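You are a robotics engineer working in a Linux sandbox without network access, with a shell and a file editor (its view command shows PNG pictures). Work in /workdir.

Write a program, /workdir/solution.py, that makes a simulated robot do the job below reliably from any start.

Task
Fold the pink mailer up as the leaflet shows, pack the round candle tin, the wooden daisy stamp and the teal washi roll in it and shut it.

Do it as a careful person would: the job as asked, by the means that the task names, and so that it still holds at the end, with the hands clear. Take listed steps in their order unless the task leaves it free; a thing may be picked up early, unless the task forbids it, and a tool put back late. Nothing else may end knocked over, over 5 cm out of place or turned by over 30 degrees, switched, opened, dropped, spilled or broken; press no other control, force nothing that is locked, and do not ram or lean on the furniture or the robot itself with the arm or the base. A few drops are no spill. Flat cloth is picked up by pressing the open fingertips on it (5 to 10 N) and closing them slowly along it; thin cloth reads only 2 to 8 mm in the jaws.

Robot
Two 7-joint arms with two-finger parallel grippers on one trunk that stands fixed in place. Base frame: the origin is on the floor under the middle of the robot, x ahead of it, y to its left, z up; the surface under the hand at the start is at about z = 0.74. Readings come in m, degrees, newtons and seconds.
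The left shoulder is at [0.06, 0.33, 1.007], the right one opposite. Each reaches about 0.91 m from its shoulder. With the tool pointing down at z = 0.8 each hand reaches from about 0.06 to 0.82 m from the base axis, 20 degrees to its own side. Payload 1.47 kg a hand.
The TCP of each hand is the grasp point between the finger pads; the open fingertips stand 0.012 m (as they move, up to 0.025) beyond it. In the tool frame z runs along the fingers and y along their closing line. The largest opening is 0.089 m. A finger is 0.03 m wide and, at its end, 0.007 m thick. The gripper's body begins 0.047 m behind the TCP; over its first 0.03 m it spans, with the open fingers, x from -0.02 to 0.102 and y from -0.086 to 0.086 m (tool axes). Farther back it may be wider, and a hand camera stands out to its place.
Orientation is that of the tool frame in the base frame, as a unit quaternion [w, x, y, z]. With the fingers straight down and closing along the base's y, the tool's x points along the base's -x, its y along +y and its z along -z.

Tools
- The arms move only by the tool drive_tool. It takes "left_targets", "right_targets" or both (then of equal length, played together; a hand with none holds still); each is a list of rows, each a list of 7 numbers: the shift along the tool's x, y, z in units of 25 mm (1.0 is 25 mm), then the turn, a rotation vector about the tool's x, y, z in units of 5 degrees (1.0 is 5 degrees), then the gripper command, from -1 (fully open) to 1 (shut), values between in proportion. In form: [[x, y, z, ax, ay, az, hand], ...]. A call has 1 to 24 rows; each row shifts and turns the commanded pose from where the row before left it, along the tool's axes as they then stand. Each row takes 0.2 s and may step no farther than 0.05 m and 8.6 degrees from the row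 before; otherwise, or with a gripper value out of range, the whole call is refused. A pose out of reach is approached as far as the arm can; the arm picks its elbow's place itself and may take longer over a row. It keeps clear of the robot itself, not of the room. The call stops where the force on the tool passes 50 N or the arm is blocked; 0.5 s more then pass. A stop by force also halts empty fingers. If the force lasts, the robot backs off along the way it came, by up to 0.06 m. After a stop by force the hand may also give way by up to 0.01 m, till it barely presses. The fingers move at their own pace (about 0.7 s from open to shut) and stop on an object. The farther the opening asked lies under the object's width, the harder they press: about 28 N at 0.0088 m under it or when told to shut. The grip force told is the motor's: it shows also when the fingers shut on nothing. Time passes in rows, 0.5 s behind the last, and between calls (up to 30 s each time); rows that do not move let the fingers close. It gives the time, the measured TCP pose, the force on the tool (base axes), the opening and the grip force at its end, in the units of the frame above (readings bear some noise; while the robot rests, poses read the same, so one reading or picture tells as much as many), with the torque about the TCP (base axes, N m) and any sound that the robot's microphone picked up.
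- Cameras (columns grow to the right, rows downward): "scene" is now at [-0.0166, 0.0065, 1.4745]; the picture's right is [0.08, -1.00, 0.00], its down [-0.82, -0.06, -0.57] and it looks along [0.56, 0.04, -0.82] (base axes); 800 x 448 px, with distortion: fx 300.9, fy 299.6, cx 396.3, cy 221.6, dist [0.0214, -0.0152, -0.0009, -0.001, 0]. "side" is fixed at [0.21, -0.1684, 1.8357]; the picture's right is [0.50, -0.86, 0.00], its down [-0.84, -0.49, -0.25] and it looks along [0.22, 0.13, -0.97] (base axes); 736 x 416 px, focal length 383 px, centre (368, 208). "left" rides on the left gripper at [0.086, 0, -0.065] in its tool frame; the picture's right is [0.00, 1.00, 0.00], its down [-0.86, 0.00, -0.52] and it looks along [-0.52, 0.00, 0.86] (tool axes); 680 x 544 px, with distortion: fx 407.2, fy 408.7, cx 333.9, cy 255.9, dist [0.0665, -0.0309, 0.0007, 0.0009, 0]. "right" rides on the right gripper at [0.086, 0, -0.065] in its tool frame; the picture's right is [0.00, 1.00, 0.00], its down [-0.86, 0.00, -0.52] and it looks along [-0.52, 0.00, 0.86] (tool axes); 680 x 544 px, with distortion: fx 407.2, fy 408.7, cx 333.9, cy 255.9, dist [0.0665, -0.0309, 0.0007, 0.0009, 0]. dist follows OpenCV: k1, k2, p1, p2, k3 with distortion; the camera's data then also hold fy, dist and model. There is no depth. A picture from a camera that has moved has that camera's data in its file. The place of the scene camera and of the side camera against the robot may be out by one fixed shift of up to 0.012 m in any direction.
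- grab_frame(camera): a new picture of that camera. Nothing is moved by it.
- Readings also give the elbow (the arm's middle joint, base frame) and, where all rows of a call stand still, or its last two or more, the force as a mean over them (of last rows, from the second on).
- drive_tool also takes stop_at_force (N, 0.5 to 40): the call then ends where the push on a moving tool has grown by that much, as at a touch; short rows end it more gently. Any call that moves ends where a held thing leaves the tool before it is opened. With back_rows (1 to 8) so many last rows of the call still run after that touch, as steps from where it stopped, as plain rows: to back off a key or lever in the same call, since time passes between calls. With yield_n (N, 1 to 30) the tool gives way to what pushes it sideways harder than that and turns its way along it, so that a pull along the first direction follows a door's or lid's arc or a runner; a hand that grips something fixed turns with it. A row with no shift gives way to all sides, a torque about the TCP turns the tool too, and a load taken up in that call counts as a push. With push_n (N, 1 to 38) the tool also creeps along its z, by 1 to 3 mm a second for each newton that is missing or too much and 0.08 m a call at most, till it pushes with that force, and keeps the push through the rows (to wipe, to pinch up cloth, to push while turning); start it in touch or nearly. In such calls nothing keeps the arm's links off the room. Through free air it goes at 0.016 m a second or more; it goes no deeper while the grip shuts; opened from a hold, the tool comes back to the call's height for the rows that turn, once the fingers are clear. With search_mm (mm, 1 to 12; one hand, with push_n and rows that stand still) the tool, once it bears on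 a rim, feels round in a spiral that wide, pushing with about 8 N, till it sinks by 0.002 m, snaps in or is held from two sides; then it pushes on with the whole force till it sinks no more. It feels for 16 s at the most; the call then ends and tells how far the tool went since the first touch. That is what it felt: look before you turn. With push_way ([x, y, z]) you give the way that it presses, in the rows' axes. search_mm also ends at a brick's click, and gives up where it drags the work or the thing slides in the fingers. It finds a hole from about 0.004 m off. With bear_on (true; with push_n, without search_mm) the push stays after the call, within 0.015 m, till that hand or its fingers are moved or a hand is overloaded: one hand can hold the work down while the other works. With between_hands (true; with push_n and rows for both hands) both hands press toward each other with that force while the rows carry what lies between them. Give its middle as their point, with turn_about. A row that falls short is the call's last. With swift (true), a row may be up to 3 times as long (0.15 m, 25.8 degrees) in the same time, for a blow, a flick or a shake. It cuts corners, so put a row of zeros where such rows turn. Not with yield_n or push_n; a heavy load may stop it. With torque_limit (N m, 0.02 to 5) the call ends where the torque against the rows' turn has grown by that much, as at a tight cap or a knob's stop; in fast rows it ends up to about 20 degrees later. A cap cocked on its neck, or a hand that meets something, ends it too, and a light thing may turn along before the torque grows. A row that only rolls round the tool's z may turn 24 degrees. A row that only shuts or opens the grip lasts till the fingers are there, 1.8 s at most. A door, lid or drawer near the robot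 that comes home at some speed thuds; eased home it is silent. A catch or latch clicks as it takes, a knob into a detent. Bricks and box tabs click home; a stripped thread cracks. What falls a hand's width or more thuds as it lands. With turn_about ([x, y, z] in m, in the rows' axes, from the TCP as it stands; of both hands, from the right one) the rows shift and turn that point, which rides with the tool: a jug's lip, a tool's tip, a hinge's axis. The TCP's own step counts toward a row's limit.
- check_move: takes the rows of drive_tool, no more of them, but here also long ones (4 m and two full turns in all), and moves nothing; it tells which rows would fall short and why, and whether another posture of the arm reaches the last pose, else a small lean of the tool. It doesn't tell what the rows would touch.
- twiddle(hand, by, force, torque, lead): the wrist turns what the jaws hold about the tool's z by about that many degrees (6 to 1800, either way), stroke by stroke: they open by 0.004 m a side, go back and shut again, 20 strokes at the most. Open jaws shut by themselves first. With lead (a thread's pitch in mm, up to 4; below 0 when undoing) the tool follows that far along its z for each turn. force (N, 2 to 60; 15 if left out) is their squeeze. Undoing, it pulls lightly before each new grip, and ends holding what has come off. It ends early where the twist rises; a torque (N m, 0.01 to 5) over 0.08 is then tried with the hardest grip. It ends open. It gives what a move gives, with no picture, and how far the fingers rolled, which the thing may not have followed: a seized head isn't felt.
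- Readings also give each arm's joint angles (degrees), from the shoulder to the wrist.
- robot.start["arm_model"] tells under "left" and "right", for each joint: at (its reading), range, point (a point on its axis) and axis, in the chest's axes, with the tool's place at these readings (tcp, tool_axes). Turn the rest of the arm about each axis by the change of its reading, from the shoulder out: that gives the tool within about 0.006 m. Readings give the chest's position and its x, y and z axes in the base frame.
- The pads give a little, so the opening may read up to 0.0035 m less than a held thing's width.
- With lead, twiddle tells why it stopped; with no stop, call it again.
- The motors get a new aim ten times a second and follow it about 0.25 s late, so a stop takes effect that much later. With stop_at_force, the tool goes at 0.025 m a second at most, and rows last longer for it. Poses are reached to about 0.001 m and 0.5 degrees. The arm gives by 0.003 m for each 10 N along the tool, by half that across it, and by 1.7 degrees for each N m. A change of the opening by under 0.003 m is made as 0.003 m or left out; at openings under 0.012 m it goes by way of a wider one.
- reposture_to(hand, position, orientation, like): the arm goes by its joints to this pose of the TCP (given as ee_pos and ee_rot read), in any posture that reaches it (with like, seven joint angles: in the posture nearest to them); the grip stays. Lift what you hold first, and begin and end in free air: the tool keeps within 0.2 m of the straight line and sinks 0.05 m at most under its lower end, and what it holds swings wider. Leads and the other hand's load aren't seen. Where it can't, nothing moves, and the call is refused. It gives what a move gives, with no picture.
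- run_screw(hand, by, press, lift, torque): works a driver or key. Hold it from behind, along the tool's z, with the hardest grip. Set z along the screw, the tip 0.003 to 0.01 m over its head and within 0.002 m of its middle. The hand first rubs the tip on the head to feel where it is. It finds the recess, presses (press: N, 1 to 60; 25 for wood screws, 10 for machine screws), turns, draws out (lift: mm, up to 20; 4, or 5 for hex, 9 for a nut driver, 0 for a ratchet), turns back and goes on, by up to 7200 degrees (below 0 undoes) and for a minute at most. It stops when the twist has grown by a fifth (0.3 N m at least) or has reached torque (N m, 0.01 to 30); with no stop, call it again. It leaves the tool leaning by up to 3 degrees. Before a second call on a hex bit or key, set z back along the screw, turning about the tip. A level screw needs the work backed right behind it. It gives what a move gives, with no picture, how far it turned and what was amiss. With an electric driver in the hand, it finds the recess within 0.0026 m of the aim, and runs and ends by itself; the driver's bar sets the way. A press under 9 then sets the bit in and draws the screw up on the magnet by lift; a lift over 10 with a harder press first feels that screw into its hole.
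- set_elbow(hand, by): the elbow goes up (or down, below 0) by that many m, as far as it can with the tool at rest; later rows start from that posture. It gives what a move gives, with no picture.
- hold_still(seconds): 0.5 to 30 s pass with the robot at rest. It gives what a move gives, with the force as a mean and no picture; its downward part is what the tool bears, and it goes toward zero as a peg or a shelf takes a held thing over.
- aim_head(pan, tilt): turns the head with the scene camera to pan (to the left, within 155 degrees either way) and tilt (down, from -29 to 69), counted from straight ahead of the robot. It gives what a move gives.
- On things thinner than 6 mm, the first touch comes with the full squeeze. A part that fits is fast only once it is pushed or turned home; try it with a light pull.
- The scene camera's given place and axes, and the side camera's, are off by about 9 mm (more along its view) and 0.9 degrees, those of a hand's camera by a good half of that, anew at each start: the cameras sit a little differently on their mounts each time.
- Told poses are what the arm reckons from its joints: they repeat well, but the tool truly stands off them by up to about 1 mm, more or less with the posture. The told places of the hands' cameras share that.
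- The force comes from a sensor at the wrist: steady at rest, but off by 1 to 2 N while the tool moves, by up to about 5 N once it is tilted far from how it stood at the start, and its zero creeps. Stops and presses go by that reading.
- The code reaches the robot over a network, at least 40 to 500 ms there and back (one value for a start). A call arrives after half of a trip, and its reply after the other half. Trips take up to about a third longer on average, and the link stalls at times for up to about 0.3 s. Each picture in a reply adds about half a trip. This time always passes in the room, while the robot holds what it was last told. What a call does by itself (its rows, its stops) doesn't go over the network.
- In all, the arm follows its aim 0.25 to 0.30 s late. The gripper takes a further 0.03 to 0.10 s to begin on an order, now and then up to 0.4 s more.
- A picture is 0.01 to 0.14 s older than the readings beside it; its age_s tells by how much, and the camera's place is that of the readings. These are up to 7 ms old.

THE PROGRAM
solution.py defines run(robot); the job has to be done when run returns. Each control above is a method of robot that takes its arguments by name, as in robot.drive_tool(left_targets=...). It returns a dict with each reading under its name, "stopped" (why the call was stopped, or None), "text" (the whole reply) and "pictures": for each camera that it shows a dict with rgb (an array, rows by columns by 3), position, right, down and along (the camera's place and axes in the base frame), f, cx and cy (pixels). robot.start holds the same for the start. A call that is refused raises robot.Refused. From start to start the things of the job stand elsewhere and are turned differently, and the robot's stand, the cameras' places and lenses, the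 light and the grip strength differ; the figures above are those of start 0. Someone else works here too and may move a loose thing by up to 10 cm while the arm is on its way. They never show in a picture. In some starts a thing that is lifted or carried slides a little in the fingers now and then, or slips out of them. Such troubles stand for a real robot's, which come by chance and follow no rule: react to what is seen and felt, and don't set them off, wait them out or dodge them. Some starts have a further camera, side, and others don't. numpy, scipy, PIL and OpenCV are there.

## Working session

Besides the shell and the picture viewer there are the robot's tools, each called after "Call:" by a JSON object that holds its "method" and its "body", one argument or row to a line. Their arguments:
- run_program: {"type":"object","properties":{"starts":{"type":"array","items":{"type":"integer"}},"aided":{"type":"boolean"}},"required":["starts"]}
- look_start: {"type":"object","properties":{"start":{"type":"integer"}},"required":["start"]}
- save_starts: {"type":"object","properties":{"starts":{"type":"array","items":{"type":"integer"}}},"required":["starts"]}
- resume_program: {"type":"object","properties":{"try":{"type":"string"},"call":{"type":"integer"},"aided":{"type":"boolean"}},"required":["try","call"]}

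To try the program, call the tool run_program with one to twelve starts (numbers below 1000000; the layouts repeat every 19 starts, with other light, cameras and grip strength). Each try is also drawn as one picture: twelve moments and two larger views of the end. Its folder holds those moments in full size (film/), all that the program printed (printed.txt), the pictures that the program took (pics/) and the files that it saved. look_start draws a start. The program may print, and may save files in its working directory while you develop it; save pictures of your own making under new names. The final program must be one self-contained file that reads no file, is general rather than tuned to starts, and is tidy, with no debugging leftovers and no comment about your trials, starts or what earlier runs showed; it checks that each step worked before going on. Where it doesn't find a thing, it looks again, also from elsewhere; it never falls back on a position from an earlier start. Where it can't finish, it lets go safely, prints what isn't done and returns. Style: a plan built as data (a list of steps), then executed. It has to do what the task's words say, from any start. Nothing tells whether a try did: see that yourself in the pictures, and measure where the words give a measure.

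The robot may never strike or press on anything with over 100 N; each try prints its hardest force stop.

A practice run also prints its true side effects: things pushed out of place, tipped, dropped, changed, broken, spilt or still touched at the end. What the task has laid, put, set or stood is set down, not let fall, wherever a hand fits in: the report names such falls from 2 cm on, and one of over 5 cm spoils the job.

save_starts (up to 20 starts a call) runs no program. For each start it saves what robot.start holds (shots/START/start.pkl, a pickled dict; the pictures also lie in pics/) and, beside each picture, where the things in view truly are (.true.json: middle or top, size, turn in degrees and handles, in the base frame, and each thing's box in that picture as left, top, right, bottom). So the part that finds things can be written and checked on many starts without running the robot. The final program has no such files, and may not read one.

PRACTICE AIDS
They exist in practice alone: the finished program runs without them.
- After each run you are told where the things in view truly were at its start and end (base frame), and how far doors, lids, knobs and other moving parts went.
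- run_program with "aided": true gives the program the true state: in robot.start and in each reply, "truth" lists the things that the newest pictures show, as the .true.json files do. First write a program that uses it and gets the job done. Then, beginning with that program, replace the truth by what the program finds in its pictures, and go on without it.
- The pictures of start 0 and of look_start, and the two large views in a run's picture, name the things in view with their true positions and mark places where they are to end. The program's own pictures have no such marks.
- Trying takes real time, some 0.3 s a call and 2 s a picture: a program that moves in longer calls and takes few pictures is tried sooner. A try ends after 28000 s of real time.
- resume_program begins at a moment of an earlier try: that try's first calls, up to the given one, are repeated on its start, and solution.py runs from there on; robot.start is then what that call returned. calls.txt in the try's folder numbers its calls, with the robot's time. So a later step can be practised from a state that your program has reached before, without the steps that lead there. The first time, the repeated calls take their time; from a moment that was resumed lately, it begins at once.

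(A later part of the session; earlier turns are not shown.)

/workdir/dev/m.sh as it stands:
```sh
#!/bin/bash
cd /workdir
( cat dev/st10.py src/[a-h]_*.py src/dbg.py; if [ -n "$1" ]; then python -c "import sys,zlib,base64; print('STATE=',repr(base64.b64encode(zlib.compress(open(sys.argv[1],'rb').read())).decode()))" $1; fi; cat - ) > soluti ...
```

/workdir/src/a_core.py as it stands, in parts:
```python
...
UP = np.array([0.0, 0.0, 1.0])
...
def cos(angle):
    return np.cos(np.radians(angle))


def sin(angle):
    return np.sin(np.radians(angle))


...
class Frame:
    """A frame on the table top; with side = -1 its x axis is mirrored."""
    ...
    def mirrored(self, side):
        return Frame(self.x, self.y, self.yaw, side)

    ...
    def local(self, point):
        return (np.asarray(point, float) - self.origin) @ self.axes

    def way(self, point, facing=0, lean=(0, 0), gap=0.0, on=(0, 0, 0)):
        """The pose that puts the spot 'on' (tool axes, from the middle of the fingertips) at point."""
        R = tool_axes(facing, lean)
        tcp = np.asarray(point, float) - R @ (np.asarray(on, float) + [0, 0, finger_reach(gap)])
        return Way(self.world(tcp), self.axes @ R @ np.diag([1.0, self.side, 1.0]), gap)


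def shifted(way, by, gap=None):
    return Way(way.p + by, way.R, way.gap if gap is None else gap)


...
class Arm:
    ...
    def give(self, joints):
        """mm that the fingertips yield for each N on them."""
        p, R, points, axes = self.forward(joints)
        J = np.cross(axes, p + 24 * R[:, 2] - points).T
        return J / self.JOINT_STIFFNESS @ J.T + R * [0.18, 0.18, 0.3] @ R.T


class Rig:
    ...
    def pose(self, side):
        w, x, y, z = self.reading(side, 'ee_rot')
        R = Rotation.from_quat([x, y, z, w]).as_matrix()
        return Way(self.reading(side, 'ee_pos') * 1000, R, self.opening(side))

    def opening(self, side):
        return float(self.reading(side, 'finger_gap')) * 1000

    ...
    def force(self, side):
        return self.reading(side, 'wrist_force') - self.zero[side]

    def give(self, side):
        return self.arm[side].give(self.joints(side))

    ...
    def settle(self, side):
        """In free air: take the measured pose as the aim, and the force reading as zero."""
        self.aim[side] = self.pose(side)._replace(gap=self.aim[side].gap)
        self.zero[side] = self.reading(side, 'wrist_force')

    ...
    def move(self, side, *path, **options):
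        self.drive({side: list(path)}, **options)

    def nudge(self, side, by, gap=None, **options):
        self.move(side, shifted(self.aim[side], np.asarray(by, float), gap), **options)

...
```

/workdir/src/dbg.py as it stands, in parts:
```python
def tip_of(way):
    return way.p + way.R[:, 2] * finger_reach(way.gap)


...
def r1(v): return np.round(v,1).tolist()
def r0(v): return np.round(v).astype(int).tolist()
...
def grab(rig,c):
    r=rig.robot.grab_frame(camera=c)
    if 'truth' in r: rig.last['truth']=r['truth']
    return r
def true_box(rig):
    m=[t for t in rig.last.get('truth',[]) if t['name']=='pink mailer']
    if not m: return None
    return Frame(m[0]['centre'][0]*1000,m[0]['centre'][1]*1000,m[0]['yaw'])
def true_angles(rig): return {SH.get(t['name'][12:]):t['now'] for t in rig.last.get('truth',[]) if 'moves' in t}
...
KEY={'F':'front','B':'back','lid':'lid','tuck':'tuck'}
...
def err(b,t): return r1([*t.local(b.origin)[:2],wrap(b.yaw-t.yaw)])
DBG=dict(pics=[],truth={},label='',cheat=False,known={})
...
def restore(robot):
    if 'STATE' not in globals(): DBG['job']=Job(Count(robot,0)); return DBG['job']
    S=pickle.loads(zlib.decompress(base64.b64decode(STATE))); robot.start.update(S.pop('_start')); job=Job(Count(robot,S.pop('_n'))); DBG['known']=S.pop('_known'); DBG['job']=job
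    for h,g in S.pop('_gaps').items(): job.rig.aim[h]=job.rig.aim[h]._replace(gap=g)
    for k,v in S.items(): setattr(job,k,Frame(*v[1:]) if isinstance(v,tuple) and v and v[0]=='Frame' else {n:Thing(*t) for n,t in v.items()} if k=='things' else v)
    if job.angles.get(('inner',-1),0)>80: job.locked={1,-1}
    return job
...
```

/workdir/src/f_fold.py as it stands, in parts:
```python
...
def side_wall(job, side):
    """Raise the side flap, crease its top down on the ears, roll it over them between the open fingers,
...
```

Call:
{"method": "run_program", "body": {
  "starts": [35,30],
  "aided": true
}}

```text
start 35: the program ran to its end; ended at 589 s after 324 calls; force stops 0; side effects: none; picture: runs/114_start35/film.png
truly, at the start (base frame, m): pink mailer middle [0.554, 0.228, 0.741], turned 167.0 degrees; round candle tin middle [0.346, -0.069, 0.751], turned -93.0 degrees; pink mailer inside top [0.553, 0.224, 0.743], turned 167.0 degrees; wooden daisy stamp middle [0.499, 0.418, 0.749], turned 177.0 degrees; washi roll middle [0.433, -0.118, 0.748], turned -134.0 degrees; washi roll middle [0.42, 0.46, 0.748], turned 0.0 degrees; pink mailer right front ear middle [0.456, 0.336, 0.741], turned to -0.0 degrees (shut 90.0, open 0.0); pink mailer tuck flap middle [0.499, -0.016, 0.741], turned to -0.0 degrees (shut 90.0, open 0.0); pink mailer front wall middle [0.573, 0.311, 0.741], turned to 0.0 degrees (shut 90.0, open 0.0); pink mailer lid middle [0.517, 0.063, 0.741], turned to -0.0 degrees (shut 90.0, open 0.0); pink mailer right lid wing middle [0.411, 0.086, 0.741], turned to 0.0 degrees (shut 90.0, open 0.0); pink mailer right outer wall middle [0.43, 0.256, 0.741], turned to -0.0 degrees (shut 90.0, open 0.0); pink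 mailer right wall top middle [0.398, 0.263, 0.741], turned to 0.0 degrees (shut 90.0, open 0.0); pink mailer right inner wall middle [0.367, 0.27, 0.741], turned to 0.0 degrees (shut 90.0, open 0.0); leaflet middle [0.723, 0.582, 0.873], turned -86.0 degrees; pink mailer back wall middle [0.535, 0.145, 0.741], turned to -0.0 degrees (shut 90.0, open 0.0)
truly, at the end (base frame, m): pink mailer middle [0.491, 0.018, 0.741], turned -88.0 degrees; round candle tin middle [0.357, -0.295, 0.751], turned -93.0 degrees; pink mailer inside top [0.495, 0.018, 0.743], turned -88.0 degrees; wooden daisy stamp middle [0.499, 0.418, 0.749], turned 177.0 degrees; washi roll middle [0.442, -0.294, 0.748], turned -135.0 degrees; pink mailer left lid wing middle [0.579, 0.129, 0.845], turned to 0.1 degrees (shut 90.0, open 0.0); pink mailer right lid wing middle [0.585, -0.088, 0.846], turned to 0.9 degrees (shut 90.0, open 0.0); pink mailer right wall top middle [0.494, -0.077, 0.799], turned to 90.6 degrees (shut 90.0, open 0.0); pink mailer tuck flap middle [0.627, 0.022, 0.911], turned to 0.1 degrees (shut 90.0, open 0.0); pink mailer left back ear middle [0.521, 0.116, 0.77], turned to 85.2 degrees (shut 90.0, open 0.0); pink mailer right outer wall middle [0.494, -0.08, 0.771], turned to 89.5 degrees (shut 90.0, open 0.0); pink mailer right back ear middle [0.527, -0.076, 0.77], turned to 89.5 degrees (shut 90.0, open 0.0); pink mailer right inner wall middle [0.494, -0.073, 0.771], turned to 88.7 degrees (shut 90.0, open 0.0); pink mailer left front ear middle [0.456, 0.115, 0.77], turned to 82.7 degrees (shut 90.0, open 0.0); pink mailer right front ear middle [0.462, -0.078, 0.77], turned to 89.5 degrees (shut 90.0, open 0.0); pink mailer lid middle [0.581, 0.021, 0.845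], turned to -32.6 degrees (shut 90.0, open 0.0)
truly, parts that move: pink mailer right front ear turns from 90 (shut) to 0 (open) degrees: -0 at the start, -75.3 to 155.6 on the way, 89.5 at the end; pink mailer tuck flap turns from 90 (shut) to 0 (open) degrees: -0 at the start, -0 to 0.1 on the way, 0.1 at the end; pink mailer front wall turns from 90 (shut) to 0 (open) degrees: 0 at the start, 0 to 160.3 on the way, 88 at the end; pink mailer lid turns from 90 (shut) to 0 (open) degrees: -0 at the start, -65 to 9.5 on the way, -32.6 at the end; pink mailer right lid wing turns from 90 (shut) to 0 (open) degrees: 0 at the start, 0 to 1.5 on the way, 0.9 at the end; pink mailer right outer wall turns from 90 (shut) to 0 (open) degrees: -0 at the start, -0 to 90.4 on the way, 89.5 at the end; pink mailer right wall top turns from 90 (shut) to 0 (open) degrees: 0 at the start, 0 to 98.4 on the way, 90.6 at the end; pink mailer right inner wall turns from 90 (shut) to 0 (open) degrees: 0 at the start, 0 to 109.3 on the way, 88.7 at the end
   LIMIT left [-28, -30, 25, 127, 12, 81, 172]

start 30: the program ran to its end; ended at 671 s after 365 calls; force stops 0; side effects: none; picture: runs/114_start30/film.png
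truly, at the start (base frame, m): pink mailer middle [0.483, -0.113, 0.741], turned -77.0 degrees; round candle tin middle [0.626, -0.289, 0.751], turned 100.0 degrees; pink mailer inside top [0.486, -0.112, 0.743], turned -77.0 degrees; wooden daisy stamp middle [0.54, 0.377, 0.749], turned 7.0 degrees; washi roll middle [0.392, -0.318, 0.748], turned -69.0 degrees; pink mailer left inner wall middle [0.44, 0.074, 0.741], turned to 0.0 degrees (shut 90.0, open 0.0); pink mailer left wall top middle [0.447, 0.043, 0.741], turned to 0.0 degrees (shut 90.0, open 0.0); pink mailer left outer wall middle [0.454, 0.011, 0.741], turned to -0.0 degrees (shut 90.0, open 0.0); pink mailer left back ear middle [0.538, 0.023, 0.741], turned to 0.0 degrees (shut 90.0, open 0.0); pink mailer right inner wall middle [0.525, -0.3, 0.741], turned to 0.0 degrees (shut 90.0, open 0.0); pink mailer right wall top middle [0.518, -0.269, 0.741], turned to 0.0 degrees (shut 90.0, open 0.0); pink mailer left lid wing middle [0.625, 0.03, 0.741], turned to 0.0 degrees (shut 90.0, open 0.0); pink mailer left front ear middle [0.374, -0.015, 0.741], turned to -0.0 degrees (shut 90.0, open 0.0); pink mailer right outer wall middle [0.511, -0.237, 0.741], turned to -0.0 degrees (shut 90.0, open 0.0); pink mailer right back ear middle [0.591, -0.211, 0.741], turned to 0.0 degrees (shut 90.0, open 0.0); pink mailer right front ear middle [0.427, -0.248, 0.741], turned to -0.0 degrees (shut 90.0, open 0.0)
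truly, at the end (base frame, m): pink mailer middle [0.49, -0.073, 0.741], turned -92.0 degrees; round candle tin middle [0.644, -0.3, 0.751], turned 101.0 degrees; pink mailer inside top [0.494, -0.073, 0.743], turned -92.0 degrees; wooden daisy stamp middle [0.54, 0.377, 0.749], turned 7.0 degrees; washi roll middle [0.392, -0.381, 0.748], turned -69.0 degrees; pink mailer right lid wing middle [0.574, -0.185, 0.846], turned to 1.2 degrees (shut 90.0, open 0.0); pink mailer left lid wing middle [0.582, 0.032, 0.846], turned to 0.2 degrees (shut 90.0, open 0.0); pink mailer right wall top middle [0.487, -0.168, 0.799], turned to 93.1 degrees (shut 90.0, open 0.0); pink mailer tuck flap middle [0.622, -0.078, 0.912], turned to 0.0 degrees (shut 90.0, open 0.0); pink mailer right outer wall middle [0.487, -0.172, 0.771], turned to 89.5 degrees (shut 90.0, open 0.0); pink mailer left back ear middle [0.526, 0.023, 0.769], turned to 85.2 degrees (shut 90.0, open 0.0); pink mailer right back ear middle [0.519, -0.169, 0.769], turned to 89.5 degrees (shut 90.0, open 0.0); pink mailer right inner wall middle [0.487, -0.165, 0.771], turned to 86.2 degrees (shut 90.0, open 0.0); pink mailer left front ear middle [0.461, 0.027, 0.77], turned to 81.0 degrees (shut 90.0, open 0.0); pink mailer lid middle [0.577, -0.076, 0.845], turned to -32.9 degrees (shut 90.0, open 0.0); pink mailer left inner wall middle [0.497, 0.118, 0.743], turned to -0.0 degrees (shut 90.0, open 0.0)
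truly, parts that move: pink mailer left inner wall turns from 90 (shut) to 0 (open) degrees: 0 at the start, 0 to 0 on the way, -0 at the end; pink mailer left wall top turns from 90 (shut) to 0 (open) degrees: 0 at the start, 0 to 0.1 on the way, 0.1 at the end; pink mailer left outer wall turns from 90 (shut) to 0 (open) degrees: -0 at the start, -0 to 3.9 on the way, 0.6 at the end; pink mailer left back ear turns from 90 (shut) to 0 (open) degrees: 0 at the start, -65.6 to 160.6 on the way, 85.2 at the end; pink mailer right inner wall turns from 90 (shut) to 0 (open) degrees: 0 at the start, 0 to 110.2 on the way, 86.2 at the end; pink mailer right wall top turns from 90 (shut) to 0 (open) degrees: 0 at the start, 0 to 98.4 on the way, 93.1 at the end; pink mailer left lid wing turns from 90 (shut) to 0 (open) degrees: 0 at the start, 0 to 0.2 on the way, 0.2 at the end; pink mailer left front ear turns from 90 (shut) to 0 (open) degrees: -0 at the start, -78.2 to 159.1 on the way, 81 at the end
   LIMIT left [6, -27, 0, 128, 0, 80, -175]
fold and lock the right side: not so yet
```

```bash
cd /workdir; for s in 35 30; do echo == $s; sed -n '/ 9 crease the right/,$p' runs/114_start$s/log.txt | cut -c1-200; done; sed -n 300,400p runs/112_start30/calls.txt | tr '\n' ';'
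```

```text
== 35
#248 9 crease the right side
 #251 [492, 19, -89] err [0.7, 0.0, 0.2] F=81 B=76 
 #261 [492, 19, -89] err [0.8, 0.1, 0.3] oR=20 
#261 10 set the back wall upright
 #265 [492, 19, -89] err [0.5, 0.1, 0.4] F=88 
 #272 [492, 19, -89] err [0.5, 0.5, 0.6]  
   ease right [0, -1, 28] [0, 0, 24]
 #285 [491, 19, -88] err [0.6, -0.2, -0.0]  ~B=91
#285 11 fold and lock the right side
 #288 [491, 19, -88] err [1.2, 0.6, -0.3] B=89 
 #295 [492, 18, -88] err [0.2, 0.4, -0.5]  
      #296 14 1 1 88 89 nan nan tip [243.9, 0.5, 36.5] F [0, 0, 0] gap 0.0 hold [-35.9, -2.3, 8.0] [-1, -1, 25] [0.2, 0.4, -0.5]
      #298 90 30 13 85 85 90 90 tip [91.1, 1.4, 74.9] F [2, 0, 1] gap 60.4 hold [-35.9, -2.3, 8.0] [-1, -1, 25] [0.2, 0.4, -0.5]
      #299 87 60 11 85 85 89 89 tip [92.8, 0.9, 61.3] F [-1, 0, 5] gap 24.8 hold [-35.9, -2.3, 8.0] [-1, -1, 25] [0.2, 0.4, -0.5]
      #300 88 90 20 86 85 94 89 tip [91.2, 1.2, 48.3] F [-1, 2, 14] gap 26.4 hold [-35.9, -2.3, 8.0] [-1, -1, 24] [0.2, 0.4, -0.5]
      #301 88 97 32 86 86 89 90 tip [91.7, 0.4, 44.1] F [-2, 3, 10] gap 25.6 hold [-35.9, -2.3, 8.0] [-1, 0, 24] [0.2, 0.4, -0.5]
      #302 90 98 46 86 86 90 90 tip [82.6, 0.4, 20.6] F [-1, 1, 2] gap 37.2 hold [-35.8, -2.3, 8.0] [-1, -1, 24] [0.2, 0.4, -0.5]
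      #303 90 98 57 86 86 90 90 tip [84.9, -0.4, 12.3] F [-1, -1, 1] gap 33.5 hold [-35.8, -2.3, 8.0] [-1, -1, 25] [0.2, 0.4, -0.5]
      #304 90 98 60 86 86 90 90 tip [86.3, 0.1, 13.9] F [-2, 1, 0] gap 30.0 hold [-35.8, -2.3, 8.0] [-1, -1, 25] [0.2, 0.4, -0.5]
      #305 90 98 62 86 86 90 90 tip [87.5, -0.4, 15.4] F [-2, 0, 0] gap 27.6 hold [-35.8, -2.3, 8.0] [-1, -1, 24] [0.2, 0.4, -0.5]
      #306 89 97 63 86 86 89 89 tip [87.6, 0.0, 18.1] F [-3, 0, -1] gap 24.4 hold [-35.8, -2.3, 8.0] [-1, -1, 24] [0.2, 0.4, -0.5]
      #307 89 96 66 86 86 89 89 tip [88.0, -0.2, 18.3] F [-6, 2, 0] gap 23.6 hold [-35.8, -2.3, 8.0] [-1, -1, 25] [0.2, 0.4, -0.5]
   LEFT 308 row 1 (right hand): t [0, 1, 25] [0, 0, 0] {-1}
   LEFT 309 row 1 (right hand): t [-1, 2, 25] [0, 0, 0] {-1}
      #310 89 72 100 86 86 89 89 tip [91.1, -0.2, 21.7] F [0, 0, 0] gap 18.0 hold [-35.7, -2.4, 8.0] [-1, -1, 24] [0.2, 0.4, -0.5]
      #310 89 72 100 86 86 89 89 tip [91.1, -0.2, 21.7] F [0, 0, 0] gap 18.0 hold [-35.7, -2.4, 8.0] [-1, -1, 24] [0.2, 0.4, -0.5]
      #310 89 72 100 86 86 89 89 tip [91.1, -0.2, 21.7] F [0, 0, 0] gap 18.0 hold [-35.7, -2.4, 8.0] [-1, -1, 24] [0.2, 0.4, -0.5]
      #311 89 72 100 86 86 89 89 tip [92.6, -0.5, 24.3] F [0, 0, 0] gap 14.9 hold [-35.7, -2.4, 8.0] [-1, -1, 25] [0.2, 0.4, -0.5]
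      #312 89 72 100 86 86 89 89 tip [93.0, 0.1, 26.6] F [-2, 1, 0] gap 13.6 hold [-35.7, -2.4, 8.0] [-1, -1, 25] [0.2, 0.4, -0.5]
      #313 90 71 109 86 86 90 90 tip [94.4, 0.1, 27.1] F [-2, 1, 2] gap 9.6 hold [-35.7, -2.4, 8.0] [-1, -1, 25] [0.2, 0.4, -0.5]
      #314 90 78 102 86 86 90 90 tip [94.6, 0.3, 26.6] F [0, 0, 0] gap 24.4 hold [-35.7, -2.4, 8.0] [-1, -1, 25] [0.2, 0.4, -0.5]
      #315 90 78 101 86 86 90 90 tip [95.1, -0.7, 72.4] F [0, 0, 0] gap 24.4 hold [-35.7, -2.4, 8.0] [-1, -1, 24] [0.2, 0.4, -0.5]
      #316 90 78 101 86 86 90 90 tip [94.6, -0.3, 70.8] F [0, 0, 0] gap 0.0 hold [-35.7, -2.4, 8.0] [-1, -1, 25] [0.2, 0.4, -0.5]
   >> #317 heard: click, click
      #317 90 92 89 88 88 90 90 tip [94.6, 0.0, 61.1] F [-1, 2, 28] gap 0.0 hold [-35.7, -2.4, 8.0] [0, 0, 24] [0.2, 0.4, -0.5]
      #318 90 91 89 88 88 90 90 tip [94.7, -0.3, 81.2] F [0, 0, 0] gap 0.0 hold [-35.6, -2.4, 8.0] [-1, -1, 24] [0.2, 0.4, -0.5]
   ease left [-1, 1, 24] [0, 0, 25]
 #324 [491, 18, -88] err [-0.1, 0.4, -0.1] tR=91 oR=90 eRB=90 iR=89 eRF=90 
#324 end
== 30
#230 9 crease the right side
 #233 [491, -73, -91] err [-1.6, 0.4, -0.9] eRF=63(85) 
 #243 [492, -74, -92] err [-1.2, 0.7, -0.2] eRF=81 oR=16 
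#243 10 set the back wall upright
 #247 [492, -74, -92] err [-1.2, 0.2, -0.4] F=88 B=77 
 #254 [492, -74, -92] err [-1.4, -0.1, -0.5]  
   ease right [-1, 1, 27] [0, 0, 25]
 #267 [491, -74, -92] err [-1.1, 1.0, -0.0]  ~B=90
#267 11 fold and lock the right side
 #270 [491, -74, -92] err [-1.4, 1.6, -0.3] B=89 
 #277 [491, -74, -92] err [-1.3, 1.9, -0.4]  
      #278 14 1 1 88 89 nan nan tip [244.1, -0.6, 36.0] F [0, 0, 0] gap 0.0 hold [-35.8, -1.6, 8.3] [0, -1, 25] [-1.3, 1.9, -0.4]
      #280 90 34 13 84 87 90 90 tip [90.1, 0.9, 74.6] F [2, -1, 1] gap 60.0 hold [-35.8, -1.6, 8.3] [-1, -1, 25] [-1.3, 0.9, -0.4]
   LEFT 281 row 9 (right hand): t [-1, 1, 25] [0, -2, 3] {-1}
      #282 90 62 8 84 87 90 90 tip [92.5, 1.1, 60.0] F [1, 0, 7] gap 22.4 hold [-35.8, -1.6, 8.3] [0, -1, 25] [-1.3, 0.9, -0.4]
      #282 90 62 8 84 87 90 90 tip [92.5, 1.1, 60.0] F [1, 0, 7] gap 22.4 hold [-35.8, -1.6, 8.3] [0, -1, 25] [-1.3, 0.9, -0.4]
      #283 90 93 28 84 87 90 90 tip [91.3, 0.2, 44.4] F [0, 2, 9] gap 27.6 hold [-35.8, -1.6, 8.3] [0, -1, 25] [-1.3, 0.9, -0.4]
   LEFT 284 row 17 (right hand):  [-1, 0, 24] [0, -1, -1] {-1}
      #285 90 97 46 86 87 90 90 tip [83.3, 1.6, 21.9] F [4, 1, 3] gap 36.9 hold [-35.8, -1.7, 8.2] [-1, -1, 25] [-1.3, 1.9, -0.4]
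      #285 90 97 46 86 87 90 90 tip [83.3, 1.6, 21.9] F [4, 1, 3] gap 36.9 hold [-35.8, -1.7, 8.2] [-1, -1, 25] [-1.3, 1.9, -0.4]
   LEFT 286 row 1 (right hand): t [-1, 0, 24] [0, -1, -1] {-1}
      #287 90 98 53 86 87 90 90 tip [85.1, 1.6, 15.3] F [2, 1, 3] gap 33.5 hold [-35.9, -1.7, 8.2] [0, -1, 25] [-1.3, 1.9, -0.4]
      #287 90 98 53 86 87 90 90 tip [85.1, 1.6, 15.3] F [2, 1, 3] gap 33.5 hold [-35.9, -1.7, 8.2] [0, -1, 25] [-1.3, 1.9, -0.4]
      #288 90 98 56 86 87 90 90 tip [86.5, 1.7, 15.1] F [2, 2, 1] gap 30.8 hold [-35.9, -1.7, 8.2] [-1, -1, 25] [-1.3, 1.9, -0.4]
      #289 90 98 59 86 87 90 90 tip [87.9, 1.0, 15.2] F [2, 3, -1] gap 27.6 hold [-35.9, -1.7, 8.2] [-1, -1, 25] [-1.3, 1.9, -0.4]
      #290 90 98 62 86 87 90 90 tip [88.9, 0.1, 15.4] F [1, 2, -4] gap 26.0 hold [-35.9, -1.9, 8.2] [-1, -1, 25] [-1.3, 1.9, -0.4]
      #291 89 95 66 86 87 89 89 tip [90.0, -0.6, 17.0] F [0, 3, -6] gap 24.4 hold [-35.9, -2.2, 8.8] [-1, -1, 25] [-1.3, 1.9, -0.4]
      #292 89 86 79 86 87 89 89 tip [91.2, -0.1, 20.0] F [0, -1, -6] gap 21.2 hold [-36.0, -1.9, 9.1] [-1, -1, 25] [-1.3, 1.9, -0.4]
      #293 89 78 91 86 87 89 89 tip [92.4, 0.1, 23.0] F [0, 1, -7] gap 18.0 hold [-36.1, -1.7, 9.6] [-1, -1, 26] [-1.3, 1.9, -0.4]
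      #294 89 72 101 86 87 89 89 tip [93.9, 0.0, 24.6] F [-2, 1, -7] gap 14.9 hold [-36.2, -1.7, 9.9] [-1, -2, 27] [-1.3, 1.9, -0.4]
      #295 90 70 110 86 87 90 90 tip [96.6, -0.4, 23.4] F [3, 1, -8] gap 9.6 hold [-36.2, -1.9, 9.5] [0, -1, 24] [-1.3, 1.9, -0.4]
      #296 90 70 109 86 87 90 90 tip [96.8, -0.5, 23.1] F [0, 0, 0] gap 24.4 hold [-36.2, -2.0, 8.2] [0, -1, 25] [-1.3, 1.9, -0.4]
      #297 90 70 109 86 87 90 90 tip [94.9, 0.2, 71.4] F [0, 0, 0] gap 24.4 hold [-36.2, -2.0, 8.2] [-1, -1, 25] [-1.3, 1.9, -0.4]
      #298 90 70 109 86 87 90 90 tip [95.0, 0.7, 69.8] F [0, 0, 0] gap 0.0 hold [-36.2, -2.0, 8.2] [0, -1, 25] [-1.3, 1.9, -0.4]
      #299 90 70 109 86 87 90 90 tip [94.4, 0.7, 62.7] F [0, -1, 34] gap 0.0 hold [-36.2, -2.0, 8.2] [0, 0, 24] [-1.3, 1.9, -0.4]
      #300 90 70 109 86 87 90 90 tip [95.2, -0.3, 80.2] F [0, 0, 0] gap 0.0 hold [-36.2, -2.0, 8.2] [0, -1, 25] [-1.3, 1.9, -0.4]
   ease left [-1, 0, 25] [0, 0, 25]
 #306 [490, -74, -92] err [-1.5, 1.0, -0.5] tR=70(92) eRB=90 oR=90 iR=109(87) eRF=90(84) 
#306 10 set the back wall upright
 #310 [490, -74, -92] err [-1.5, 1.1, -0.4] tR=70(92) B=87 iR=109(87) 
 #317 [490, -74, -92] err [-1.9, 0.6, -0.6] iR=109(87) tR=70(92) 
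   ease right [-2, 0, 30] [0, 0, 25]
 #330 [490, -74, -92] err [-1.3, 1.0, -0.3] tR=70(92) iR=108(87) ~B=92
#330 11 fold and lock the right side
 #333 [490, -74, -92] err [-1.6, 1.2, -0.6] B=91 tR=70(92) iR=108(87) 
 #340 [490, -74, -92] err [-1.6, 1.6, -0.8] iR=108(87) tR=70(92) 
      #341 90 70 108 86 91 90 90 tip [143.0, 2.4, 66.1] F [0, 0, -1] gap 59.6 hold [-35.7, -1.7, 8.4] [0, -1, 23] [-1.6, 1.6, -0.8]
      #342 88 58 64 86 90 89 89 tip [93.8, 0.5, 58.6] F [1, -1, 1] gap 23.6 hold [-35.7, -1.7, 8.4] [0, -1, 24] [-1.6, 1.6, -0.8]
      #343 86 68 72 86 90 89 89 tip [93.7, -1.9, 41.2] F [2, 0, 3] gap 26.8 hold [-35.7, -1.7, 8.4] [0, -1, 23] [-1.6, 1.6, -0.8]
      #344 90 69 75 86 90 90 90 tip [83.2, 1.0, 21.7] F [4, 0, 4] gap 36.9 hold [-35.8, -1.8, 8.4] [-1, -2, 24] [-1.6, 1.6, -0.8]
   LEFT 345 row 1 (right hand): t [-1, 0, 24] [1, -3, 0] {-1}
      #346 90 73 80 86 90 90 90 tip [85.3, 0.5, 13.7] F [5, 0, 3] gap 32.8 hold [-35.8, -1.8, 8.4] [0, -1, 23] [-1.6, 1.6, -0.8]
      #346 90 73 80 86 90 90 90 tip [85.3, 0.5, 13.7] F [5, 0, 3] gap 32.8 hold [-35.8, -1.8, 8.4] [0, -1, 23] [-1.6, 1.6, -0.8]
      #347 90 73 83 86 90 90 90 tip [86.4, 0.3, 13.9] F [4, 0, 1] gap 30.0 hold [-35.8, -1.8, 8.4] [0, -1, 23] [-1.6, 1.6, -0.8]
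      #348 90 74 85 86 90 90 90 tip [88.1, 0.4, 14.5] F [5, 2, -2] gap 26.8 hold [-35.8, -1.8, 8.3] [0, -1, 24] [-1.6, 1.6, -0.8]
      #349 90 75 86 86 90 90 90 tip [89.4, -0.3, 16.3] F [3, 1, -2] gap 24.8 hold [-35.8, -1.8, 8.3] [-1, -1, 24] [-1.6, 1.6, -0.8]
      #350 90 76 88 86 90 90 90 tip [90.8, -0.2, 18.1] F [4, 0, -2] gap 21.6 hold [-35.8, -1.8, 8.3] [-1, -1, 24] [-1.6, 1.6, -0.8]
      #351 90 77 90 86 90 90 90 tip [92.2, -0.5, 20.4] F [4, 0, -2] gap 18.4 hold [-35.9, -1.8, 8.3] [-1, -1, 24] [-1.6, 1.6, -0.8]
      #352 90 74 96 86 90 90 90 tip [93.5, -0.8, 22.0] F [3, 1, -4] gap 15.9 hold [-35.9, -1.8, 8.3] [-1, -1, 24] [-1.6, 1.6, -0.8]
      #353 89 73 99 86 90 89 90 tip [94.4, -0.1, 26.4] F [4, -2, 1] gap 14.0 hold [-36.1, -1.8, 8.3] [-1, -1, 23] [-1.6, 1.6, -0.8]
      #354 90 70 110 86 90 90 90 tip [96.3, 0.1, 26.6] F [5, -2, 2] gap 9.6 hold [-36.1, -1.8, 8.3] [-1, -1, 24] [-0.6, 1.6, -0.8]
      #355 90 76 104 86 90 90 90 tip [96.5, -0.2, 26.6] F [0, 0, 0] gap 23.6 hold [-36.1, -1.8, 8.3] [-1, -1, 24] [-0.6, 1.6, -0.8]
      #356 90 76 103 86 90 90 90 tip [94.1, -0.1, 71.3] F [0, 0, 1] gap 23.6 hold [-36.1, -1.8, 8.3] [-1, -1, 23] [-0.6, 1.6, -0.8]
      #357 90 77 102 86 90 90 90 tip [94.8, 0.2, 70.7] F [0, 0, 1] gap 0.0 hold [-36.1, -1.8, 8.3] [-1, -1, 23] [-0.6, 1.6, -0.8]
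   >> #358 heard: click, click
      #358 90 94 86 88 90 90 90 tip [93.8, 0.1, 60.4] F [-1, 0, 30] gap 0.0 hold [-35.8, -1.9, 8.3] [-1, -1, 23] [-0.6, 1.6, -0.8]
      #359 90 93 86 88 90 90 90 tip [94.3, -0.3, 80.9] F [0, 0, 0] gap 0.0 hold [-35.7, -1.9, 8.3] [-1, -1, 23] [-0.6, 1.6, -0.8]
   ease left [-1, 1, 24] [0, 0, 26]
 #365 [490, -73, -92] err [-0.9, 1.0, -0.5] tR=93 iR=86 
#365 end
300 545.9 s grab_frame;301 546.2 s grab_frame;302 552.2 s drive_tool;303 556.3 s drive_tool;304 556.5 s grab_frame;305 556.7 s grab_frame;306 558.4 s drive_tool;307 559.7 s drive_tool;308 561.6 s drive_tool;309 562.7 s drive_tool;310 563.6 s drive_tool;311 563.7 s grab_frame;312 563.9 s grab_frame;313 569.7 s drive_tool;314 571.2 s drive_tool;315 573.3 s drive_tool;316 576.2 s drive_tool;317 578.2 s drive_tool;318 583.7 s drive_tool;319 585.6 s drive_tool;320 587.5 s drive_tool;321 593.1 s drive_tool;322 597.6 s drive_tool;323 597.8 s grab_frame;324 598.0 s grab_frame;325 598.2 s grab_frame;326 601.4 s drive_tool;327 601.5 s grab_frame;328 601.7 s grab_frame;329 603.4 s drive_tool;330 604.7 s drive_tool;331 606.6 s drive_tool;332 607.5 s drive_tool;333 608.4 s drive_tool;334 608.5 s grab_frame;335 608.8 s grab_frame;336 613.5 s drive_tool;337 617.2 s drive_tool;338 618.7 s drive_tool;339 622.8 s drive_tool;340 624.2 s drive_tool;341 625.7 s drive_tool;342 627.1 s drive_tool;343 628.6 s drive_tool;344 630.0 s drive_tool;345 631.0 s drive_tool;346 631.9 s drive_tool;347 633.3 s drive_tool;348 634.4 s drive_tool;349 636.3 s drive_tool;350 637.4 s drive_tool;351 639.1 s drive_tool;352 641.4 s drive_tool;353 643.3 s drive_tool;354 647.4 s drive_tool;355 649.0 s drive_tool;356 651.9 s drive_tool;357 652.0 s grab_frame;358 652.3 s grab_frame;359 652.5 s grab_frame;360 656.4 s drive_tool;361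 656.5 s grab_frame;362 656.8 s grab_frame;363 659.2 s drive_tool;364 660.9 s drive_tool;365 662.1 s drive_tool;366 667.7 s drive_tool;367 668.8 s drive_tool;368 669.9 s drive_tool;369 672.5 s drive_tool;370 672.7 s grab_frame;371 672.9 s grab_frame;372 673.1 s grab_frame;373 676.2 s drive_tool;374 676.3 s grab_frame;375 676.6 s grab_frame;376 678.4 s drive_tool;377 679.7 s drive_tool;378 681.4 s drive_tool;379 682.5 s drive_tool;380 683.4 s drive_tool;381 683.5 s grab_frame;382 683.8 s grab_frame;383 688.7 s drive_tool;384 694.2 s drive_tool;385 695.3 s drive_tool;386 697.8 s drive_tool;387 699.3 s drive_tool;388 700.2 s drive_tool;389 704.2 s drive_tool;390 705.1 s drive_tool;391 706.0 s drive_tool;392 707.5 s drive_tool;393 708.9 s drive_tool;394 709.8 s drive_tool;395 711.8 s drive_tool;396 712.7 s drive_tool;397 714.2 s drive_tool;398 715.9 s drive_tool;399 716.8 s drive_tool;400 717.9 s drive_tool;
```

```bash
cd /workdir; ls runs/114_start30/*.pkl | grep state | tr '\n' ' '; grep -n "heard\|sound" src/*.py | head; grep -n "^HALF_LENGTH\|^WALL\|^EAR_HINGE\|^PANELS" -A1 src/b_model.py; sed -n 1,75p src/b_model.py
cat > dev/exp1.txt <<'E'
def tabs(rig,c='R'):
    T=true_angles(rig); o,t,i=[T.get(k+c,np.nan) for k in 'oti']
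    return f"o={o:.1f} t={t:.1f} i={i:.1f} F={T.get('F',np.nan):.1f} B={T.get('B',np.nan):.1f} x={59.5*cos(o)+6.9*cos(o+t)+58*cos(o+t+i):.2f} z={59.5*sin(o)+6.9*sin(o+t)+58*sin(o+t+i):.2f}"
def say(job,label,side=1):
    rig=job.rig; B=job.box.mirrored(side)
    print(label,tabs(rig,'R' if side>0 else 'L'),'tip',r1(B.local(tip_of(rig.pose(side)))),'F',r0(rig.force(side)@B.axes),'gap',r1(rig.opening(side)),'hold',r0(rig.force(-side)@B.axes),'CLICK' if 'click' in rig.heard else ''); rig.heard=''
E
(cat dev/exp1.txt; cat <<'E'
def run(robot):
    job=restore(robot); rig=job.rig; side=1; rig.bearing.add(-1)
    job.box=Frame(491+1.9-1,-74+1.3,-92.4)
    rig.settle(1); rig.aim[1]=rig.aim[1]._replace(gap=0)
    for c in ('left','scene','right'): grab(rig,c)
    print(err(job.box,true_box(rig))); say(job,'start')
    frame=job.box.mirrored(1)
    def at(z,gap,x=95): return frame.way((x,0,z),90,(0,-6),gap)
    rig.move(1,at(75,24)); say(job,'open')
    rig.move(1,at(14,24),step=12); say(job,'down')
    rig.move(1,at(14,0)); say(job,'pinch')
    rig.nudge(1,-3*UP,step=2); say(job,'push3')
    rig.nudge(1,-3*UP,step=2); say(job,'push6')
    rig.nudge(1,-3*UP,step=2); say(job,'push9')
    rig.nudge(1,0,24); say(job,'release')
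    rig.move(1,at(73,24)); say(job,'up')
    top = frame.way((95, 0, 61), 90, (0, -3))
    rig.move(side, shifted(top, 12 * UP, 24), shifted(top, 10 * UP))
    rig.move(side, top, shifted(top, -28 * rig.give(side) @ UP), step=4); say(job,'press')
    rig.move(side, top, shifted(top, 20 * UP), step=8); say(job,'end')
E
) | dev/m.sh runs/114_start30/state267.pkl
```

```text
runs/114_start30/state015.pkl runs/114_start30/state059.pkl runs/114_start30/state087.pkl runs/114_start30/state110.pkl runs/114_start30/state142.pkl runs/114_start30/state164.pkl runs/114_start30/state186.pkl runs/114_start30/state208.pkl runs/114_start30/state230.pkl runs/114_start30/state243.pkl runs/114_start30/state267.pkl runs/114_start30/state306.pkl runs/114_start30/state330.pkl runs/114_start30/state365.pkl src/a_core.py:204:        self.heard = ''
src/a_core.py:258:            self.heard += self.last['text']
src/dbg.py:37:    n=len(s.heard); _drive(s,ways,*a,**kw); n=max(n,DBG.get('hn',0) if DBG.get('hn',0)<=len(s.heard) else 0); DBG['hn']=len(s.heard)
src/dbg.py:38:    for l in s.heard[n:].split('\n'):
src/f_fold.py:199:    rig.heard = ''
src/f_fold.py:212:    if stood or 'click' in rig.heard:
5:HALF_LENGTH, HALF_WIDTH, WALL, LID_END = 98.3, 56.5, 57.9, 224.0
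6:EAR_HINGE, WING_HINGE = 95.0, 86.8
7-INSIDE = np.array([89.0, 55.0])
--
52:PANELS = blank()
53-

# ---------------------------------------------------------------- the mailer
# Its frame: origin in the middle of the floor panel, y toward the lid, z up from the table.

HALF_LENGTH, HALF_WIDTH, WALL, LID_END = 98.3, 56.5, 57.9, 224.0
EAR_HINGE, WING_HINGE = 95.0, 86.8
INSIDE = np.array([89.0, 55.0])
LID_HINGE = np.array([0, HALF_WIDTH, WALL + CARD / 2])
LID_LENGTH = LID_END - HALF_WIDTH - WALL

Panel = namedtuple('Panel', 'parent outward hinge outline')


def bow(centre, radius, first, last):
    return [(centre[0] + radius * cos(a), centre[1] + radius * sin(a)) for a in span(first, last, 18)]


def both_sides(half):
    return half + [(-x, y) for x, y in reversed(half)]


def blank():
    """Each panel as it lies in the flat blank, with the crease that joins it to its parent."""
    lid_hinge = HALF_WIDTH + WALL
    panels = {
        'floor': Panel(None, None, None, both_sides([(HALF_LENGTH, -HALF_WIDTH), (HALF_LENGTH, HALF_WIDTH)])),
        'front': Panel('floor', (0, -1), HALF_WIDTH,
                       both_sides([*bow((0, -114), 10, 80, 0), (EAR_HINGE, -114), (EAR_HINGE, -HALF_WIDTH)])),
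        'back': Panel('floor', (0, 1), HALF_WIDTH, both_sides([(EAR_HINGE, HALF_WIDTH), (EAR_HINGE, lid_hinge)])),
        'lid': Panel('back', (0, 1), lid_hinge, both_sides([(WING_HINGE, lid_hinge), (WING_HINGE, LID_END)])),
        'tuck': Panel('lid', (0, 1), LID_END, both_sides([(82.5, LID_END), *bow((62.5, 255), 20, 0, 90)])),
    }
    ear = [(EAR_HINGE, 59), (143, 59), (146, 63), (146, 96), (122, 109.5), (EAR_HINGE, 111.5)]
    inner = [(163.2, 52.8), (217.5, 50), (217.5, 41), (220.7, 38), (220.7, 21), (217.5, 18)]
    wing = [(WING_HINGE, 116.5), (94, 118.3), (105, 124), (114.5, 132.5), (126.5, 148.5), (135.5, 164),
            (135.5, 200), (WING_HINGE, 217)]
    for side in (1, -1):
        parts = {
            ('ear', side, -1): ('front', EAR_HINGE, [(x, -y) for x, y in ear]),
            ('ear', side, 1): ('back', EAR_HINGE, ear),
            ('outer', side): ('floor', HALF_LENGTH,
                              [(HALF_LENGTH, -57.3), (156.3, -57.3), (156.3, 57.3), (HALF_LENGTH, 57.3)]),
            ('top', side): (('outer', side), 156.3, [(156.3, -53), (163.2, -53), (163.2, 53), (156.3, 53)]),
            ('inner', side): (('top', side), 163.2, [(x, -y) for x, y in inner] + inner[::-1]),
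            ('wing', side): ('lid', WING_HINGE, wing),
        }
        for name, (parent, hinge, outline) in parts.items():
            panels[name] = Panel(parent, (side, 0), hinge, [(side * x, y) for x, y in outline])
    return panels


PANELS = blank()


def placements(angles):
    """For each panel the turn and shift that take it from the flat blank to its folded place.
    The floor's own angle is how far it is tipped up about its back crease."""
    tipped, heel = turn((-1, 0, 0), angles.get('floor', 0.0)), np.array([0, HALF_WIDTH, CARD / 2])
    placed = {'floor': (tipped, heel - tipped @ heel)}
    for name, panel in PANELS.items():
        if panel.parent:
            outward = np.array([*panel.outward, 0.0])
            pivot = outward * panel.hinge + CARD / 2 * UP
            fold = turn(np.cross(outward, UP), angles.get(name, 0.0))
            R, t = placed[panel.parent]
            placed[name] = (R @ fold, t + R @ (pivot - fold @ pivot))
    return placed


def lid_axes(tilt):
    """Columns: across the lid, along it from its hinge, and out of its inner face; tilt is forward from upright."""
    return turn((1, 0, 0), tilt) @ np.array([[1.0, 0, 0], [0, 0, -1], [0, 1, 0]])


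def distance_table():
```

Call:
{"method": "resume_program", "body": {
  "try": "114_start30",
  "call": 300,
  "aided": true
}}

```text
start 30: the program ran to its end; ended at 568 s after 14 calls; force stops 0; side effects: wj mailer is still touched; picture: runs/115_start30/film.png
truly, at the start (base frame, m): pink mailer middle [0.483, -0.113, 0.741], turned -77.0 degrees; round candle tin middle [0.626, -0.289, 0.751], turned 100.0 degrees; pink mailer inside top [0.486, -0.112, 0.743], turned -77.0 degrees; wooden daisy stamp middle [0.54, 0.377, 0.749], turned 7.0 degrees; washi roll middle [0.392, -0.318, 0.748], turned -69.0 degrees; pink mailer left inner wall middle [0.44, 0.074, 0.741], turned to 0.0 degrees (shut 90.0, open 0.0); pink mailer left wall top middle [0.447, 0.043, 0.741], turned to 0.0 degrees (shut 90.0, open 0.0); pink mailer left outer wall middle [0.454, 0.011, 0.741], turned to -0.0 degrees (shut 90.0, open 0.0); pink mailer left back ear middle [0.538, 0.023, 0.741], turned to 0.0 degrees (shut 90.0, open 0.0); pink mailer right inner wall middle [0.525, -0.3, 0.741], turned to 0.0 degrees (shut 90.0, open 0.0); pink mailer right wall top middle [0.518, -0.269, 0.741], turned to 0.0 degrees (shut 90.0, open 0.0); pink mailer left lid wing middle [0.625, 0.03, 0.741], turned to 0.0 degrees (shut 90.0, open 0.0); pink mailer left front ear middle [0.374, -0.015, 0.741], turned to -0.0 degrees (shut 90.0, open 0.0); pink mailer right outer wall middle [0.511, -0.237, 0.741], turned to -0.0 degrees (shut 90.0, open 0.0); pink mailer right back ear middle [0.591, -0.211, 0.741], turned to 0.0 degrees (shut 90.0, open 0.0); pink mailer right front ear middle [0.427, -0.248, 0.741], turned to -0.0 degrees (shut 90.0, open 0.0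)
truly, at the end (base frame, m): pink mailer middle [0.491, -0.074, 0.741], turned -92.0 degrees; round candle tin middle [0.644, -0.3, 0.751], turned 101.0 degrees; pink mailer inside top [0.495, -0.074, 0.743], turned -92.0 degrees; wooden daisy stamp middle [0.54, 0.377, 0.749], turned 7.0 degrees; washi roll middle [0.392, -0.381, 0.748], turned -69.0 degrees; pink mailer right wall top middle [0.488, -0.169, 0.799], turned to 94.9 degrees (shut 90.0, open 0.0); pink mailer left back ear middle [0.527, 0.022, 0.77], turned to 85.2 degrees (shut 90.0, open 0.0); pink mailer left front ear middle [0.461, 0.026, 0.77], turned to 81.0 degrees (shut 90.0, open 0.0); pink mailer front wall middle [0.433, -0.072, 0.77], turned to 88.0 degrees (shut 90.0, open 0.0); pink mailer back wall middle [0.548, -0.076, 0.771], turned to 87.9 degrees (shut 90.0, open 0.0); pink mailer right outer wall middle [0.487, -0.172, 0.771], turned to 89.5 degrees (shut 90.0, open 0.0); pink mailer right inner wall middle [0.488, -0.166, 0.77], turned to 85.5 degrees (shut 90.0, open 0.0); pink mailer right front ear middle [0.455, -0.168, 0.77], turned to 89.5 degrees (shut 90.0, open 0.0); pink mailer right back ear middle [0.52, -0.17, 0.77], turned to 89.5 degrees (shut 90.0, open 0.0); pink mailer left outer wall middle [0.495, 0.053, 0.742], turned to 0.8 degrees (shut 90.0, open 0.0); pink mailer right lid wing middle [0.577, -0.185, 0.846], turned to 1.2 degrees (shut 90.0, open 0.0)
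truly, parts that move: pink mailer left inner wall turns from 90 (shut) to 0 (open) degrees: 0 at the start, 0 to 0 on the way, -0 at the end; pink mailer left wall top turns from 90 (shut) to 0 (open) degrees: 0 at the start, 0 to 0.1 on the way, 0.1 at the end; pink mailer left outer wall turns from 90 (shut) to 0 (open) degrees: -0 at the start, -0 to 3.9 on the way, 0.8 at the end; pink mailer left back ear turns from 90 (shut) to 0 (open) degrees: 0 at the start, -65.6 to 160.6 on the way, 85.2 at the end; pink mailer right inner wall turns from 90 (shut) to 0 (open) degrees: 0 at the start, 0 to 109.9 on the way, 85.5 at the end; pink mailer right wall top turns from 90 (shut) to 0 (open) degrees: 0 at the start, 0 to 98.4 on the way, 94.9 at the end; pink mailer left lid wing turns from 90 (shut) to 0 (open) degrees: 0 at the start, 0 to 0.2 on the way, 0.2 at the end; pink mailer left front ear turns from 90 (shut) to 0 (open) degrees: -0 at the start, -78.2 to 159.1 on the way, 81 at the end
[-1.3, 0.9, -0.4]
start o=89.8 t=69.5 i=108.9 F=86.0 B=86.6 x=-8.07 z=3.97 tip [95.1, 0.9, 80.3] F [0, 0, 0] gap 0.0 hold [0, -1, 24] 
open o=89.8 t=69.5 i=108.9 F=86.0 B=86.6 x=-8.07 z=3.97 tip [94.9, -0.1, 74.9] F [0, 0, 0] gap 24.0 hold [0, -1, 25] 
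down o=89.8 t=69.5 i=108.8 F=86.0 B=86.6 x=-8.17 z=3.97 tip [95.3, 0.0, 13.6] F [0, 0, 0] gap 24.0 hold [0, -1, 24] 
pinch o=90.1 t=70.2 i=109.9 F=86.0 B=86.6 x=-6.40 z=3.83 tip [96.8, -0.2, 13.0] F [3, 0, 1] gap 9.2 hold [0, -1, 24] 
push3 o=90.2 t=70.2 i=109.9 F=86.0 B=86.6 x=-6.40 z=3.82 tip [96.7, -0.1, 13.0] F [5, -4, 8] gap 9.2 hold [0, -1, 24] 
push6 o=90.3 t=70.3 i=109.8 F=86.0 B=86.6 x=-6.41 z=3.79 tip [96.8, -0.1, 13.0] F [6, -7, 15] gap 9.2 hold [0, -1, 24] 
push9 o=90.3 t=70.4 i=109.7 F=86.0 B=86.6 x=-6.42 z=3.78 tip [96.8, -0.1, 13.0] F [7, -8, 21] gap 9.2 hold [0, 0, 24] 
release o=89.7 t=75.4 i=103.6 F=86.0 B=86.6 x=-7.67 z=3.29 tip [96.8, -0.3, 13.1] F [0, 0, 0] gap 24.0 hold [0, -1, 25] 
up o=89.7 t=75.9 i=103.2 F=86.0 B=86.6 x=-7.59 z=3.23 tip [95.2, -0.0, 72.7] F [0, 0, 0] gap 24.0 hold [0, -1, 24] 
press o=89.6 t=95.0 i=85.5 F=88.0 B=87.9 x=-6.36 z=0.95 tip [94.0, -0.1, 60.5] F [-1, 1, 28] gap 0.0 hold [0, -1, 24] CLICK
end o=89.5 t=94.9 i=85.5 F=88.0 B=87.9 x=-6.46 z=0.97 tip [94.5, -0.8, 81.2] F [0, 0, 0] gap 0.0 hold [0, -1, 24]
```

```bash
cd /workdir; sed -n 255,300p runs/112_start30/calls.txt | tr '\n' ';'; echo; sed -n 425,519p runs/113_start35/calls.txt | tr '\n' ';'
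(cat dev/exp1.txt dev/swlog.txt; cat <<'E'
def run(robot):
    job=restore(robot); rig=job.rig; side=1; rig.bearing.add(-1); rig.aim[-1]=rig.aim[-1]._replace(gap=13)
    for c in ('left','scene','right'): grab(rig,c)
    rig.last['truth']=list(DBG['truth'].values()); job.box=true_box(rig); say(job,'start')
    job.angles={KEY[k]:v for k,v in true_angles(rig).items() if k}
    print(r1(job.box.local(tip_of(rig.pose(-1)))))
    try: side_wall(job,1)
    except Trouble as e: print(e)
    say(job,'end')
E
) | dev/m.sh runs/114_start35/state285.pkl
```

```text
255 461.7 s drive_tool;256 463.8 s drive_tool;257 466.6 s drive_tool;258 468.7 s drive_tool;259 474.4 s drive_tool;260 476.2 s drive_tool;261 477.9 s drive_tool;262 483.4 s drive_tool;263 488.7 s drive_tool;264 488.9 s grab_frame;265 489.1 s grab_frame;266 489.3 s grab_frame;267 492.4 s drive_tool;268 492.6 s grab_frame;269 492.8 s grab_frame;270 494.6 s drive_tool;271 495.9 s drive_tool;272 497.8 s drive_tool;273 498.7 s drive_tool;274 500.2 s drive_tool;275 500.4 s grab_frame;276 500.6 s grab_frame;277 504.7 s drive_tool;278 510.2 s drive_tool;279 511.3 s drive_tool;280 514.4 s drive_tool;281 516.4 s drive_tool;282 520.5 s drive_tool;283 522.0 s drive_tool;284 522.9 s drive_tool;285 523.8 s drive_tool;286 525.3 s drive_tool;287 526.7 s drive_tool;288 527.6 s drive_tool;289 529.1 s drive_tool;290 530.0 s drive_tool;291 531.4 s drive_tool;292 532.5 s drive_tool;293 533.9 s drive_tool;294 535.0 s drive_tool;295 537.1 s drive_tool;296 538.8 s drive_tool;297 542.9 s drive_tool;298 545.6 s drive_tool;299 545.7 s grab_frame;300 545.9 s grab_frame;
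425 778.7 s grab_frame;426 778.9 s grab_frame;427 780.6 s drive_tool;428 781.8 s drive_tool;429 783.5 s drive_tool;430 785.2 s drive_tool;431 786.1 s drive_tool;432 786.1 s grab_frame;433 786.3 s grab_frame;434 791.0 s drive_tool;435 795.4 s drive_tool;436 797.5 s drive_tool;437 801.5 s drive_tool;438 802.9 s drive_tool;439 804.3 s drive_tool;440 805.1 s drive_tool;441 806.5 s drive_tool;442 808.1 s drive_tool;443 809.5 s drive_tool;444 810.8 s drive_tool;445 812.2 s drive_tool;446 813.3 s drive_tool;447 814.3 s drive_tool;448 815.4 s drive_tool;449 817.0 s drive_tool;450 819.2 s drive_tool;451 821.1 s drive_tool;452 825.1 s drive_tool;453 826.2 s drive_tool;454 828.8 s reposture_to;455 829.9 s drive_tool;456 831.5 s drive_tool;457 834.1 s drive_tool;458 834.3 s grab_frame;459 834.4 s grab_frame;460 834.6 s grab_frame;461 840.6 s drive_tool;462 844.7 s drive_tool;463 844.8 s grab_frame;464 844.9 s grab_frame;465 846.5 s drive_tool;466 848.6 s drive_tool;467 850.6 s drive_tool;468 851.8 s drive_tool;469 852.6 s drive_tool;470 852.7 s grab_frame;471 852.9 s grab_frame;472 858.5 s drive_tool;473 860.0 s drive_tool;474 862.0 s drive_tool;475 865.2 s drive_tool;476 867.5 s drive_tool;477 872.9 s drive_tool;478 874.7 s drive_tool;479 876.6 s drive_tool;480 882.0 s drive_tool;481 886.5 s drive_tool;482 886.6 s grab_frame;483 886.8 s grab_frame;484 886.9 s grab_frame;485 889.9 s drive_tool;486 890.0 s grab_frame;487 890.1 s grab_frame;488 891.8 s drive_tool;489 893.0 s drive_tool;490 894.7 s drive_tool;491 896.2 s drive_tool;492 897.1 s drive_tool;493 897.2 s grab_frame;494 897.3 s grab_frame;495 902.0 s drive_tool;496 906.4 s drive_tool;497 907.8 s drive_tool;498 911.9 s drive_tool;499 914.1 s drive_tool;500 915.5 s drive_tool;501 916.9 s drive_tool;502 918.2 s drive_tool;503 919.6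 s drive_tool;504 921.0 s drive_tool;505 921.9 s drive_tool;506 923.3 s drive_tool;507 924.4 s drive_tool;508 925.4 s drive_tool;509 926.5 s drive_tool;510 928.1 s drive_tool;511 930.5 s drive_tool;512 932.4 s drive_tool;513 936.4 s drive_tool;514 937.3 s drive_tool;515 938.6 s drive_tool;516 941.5 s drive_tool;517 941.5 s grab_frame;518 941.7 s grab_frame;519 941.9 s grab_frame;
```

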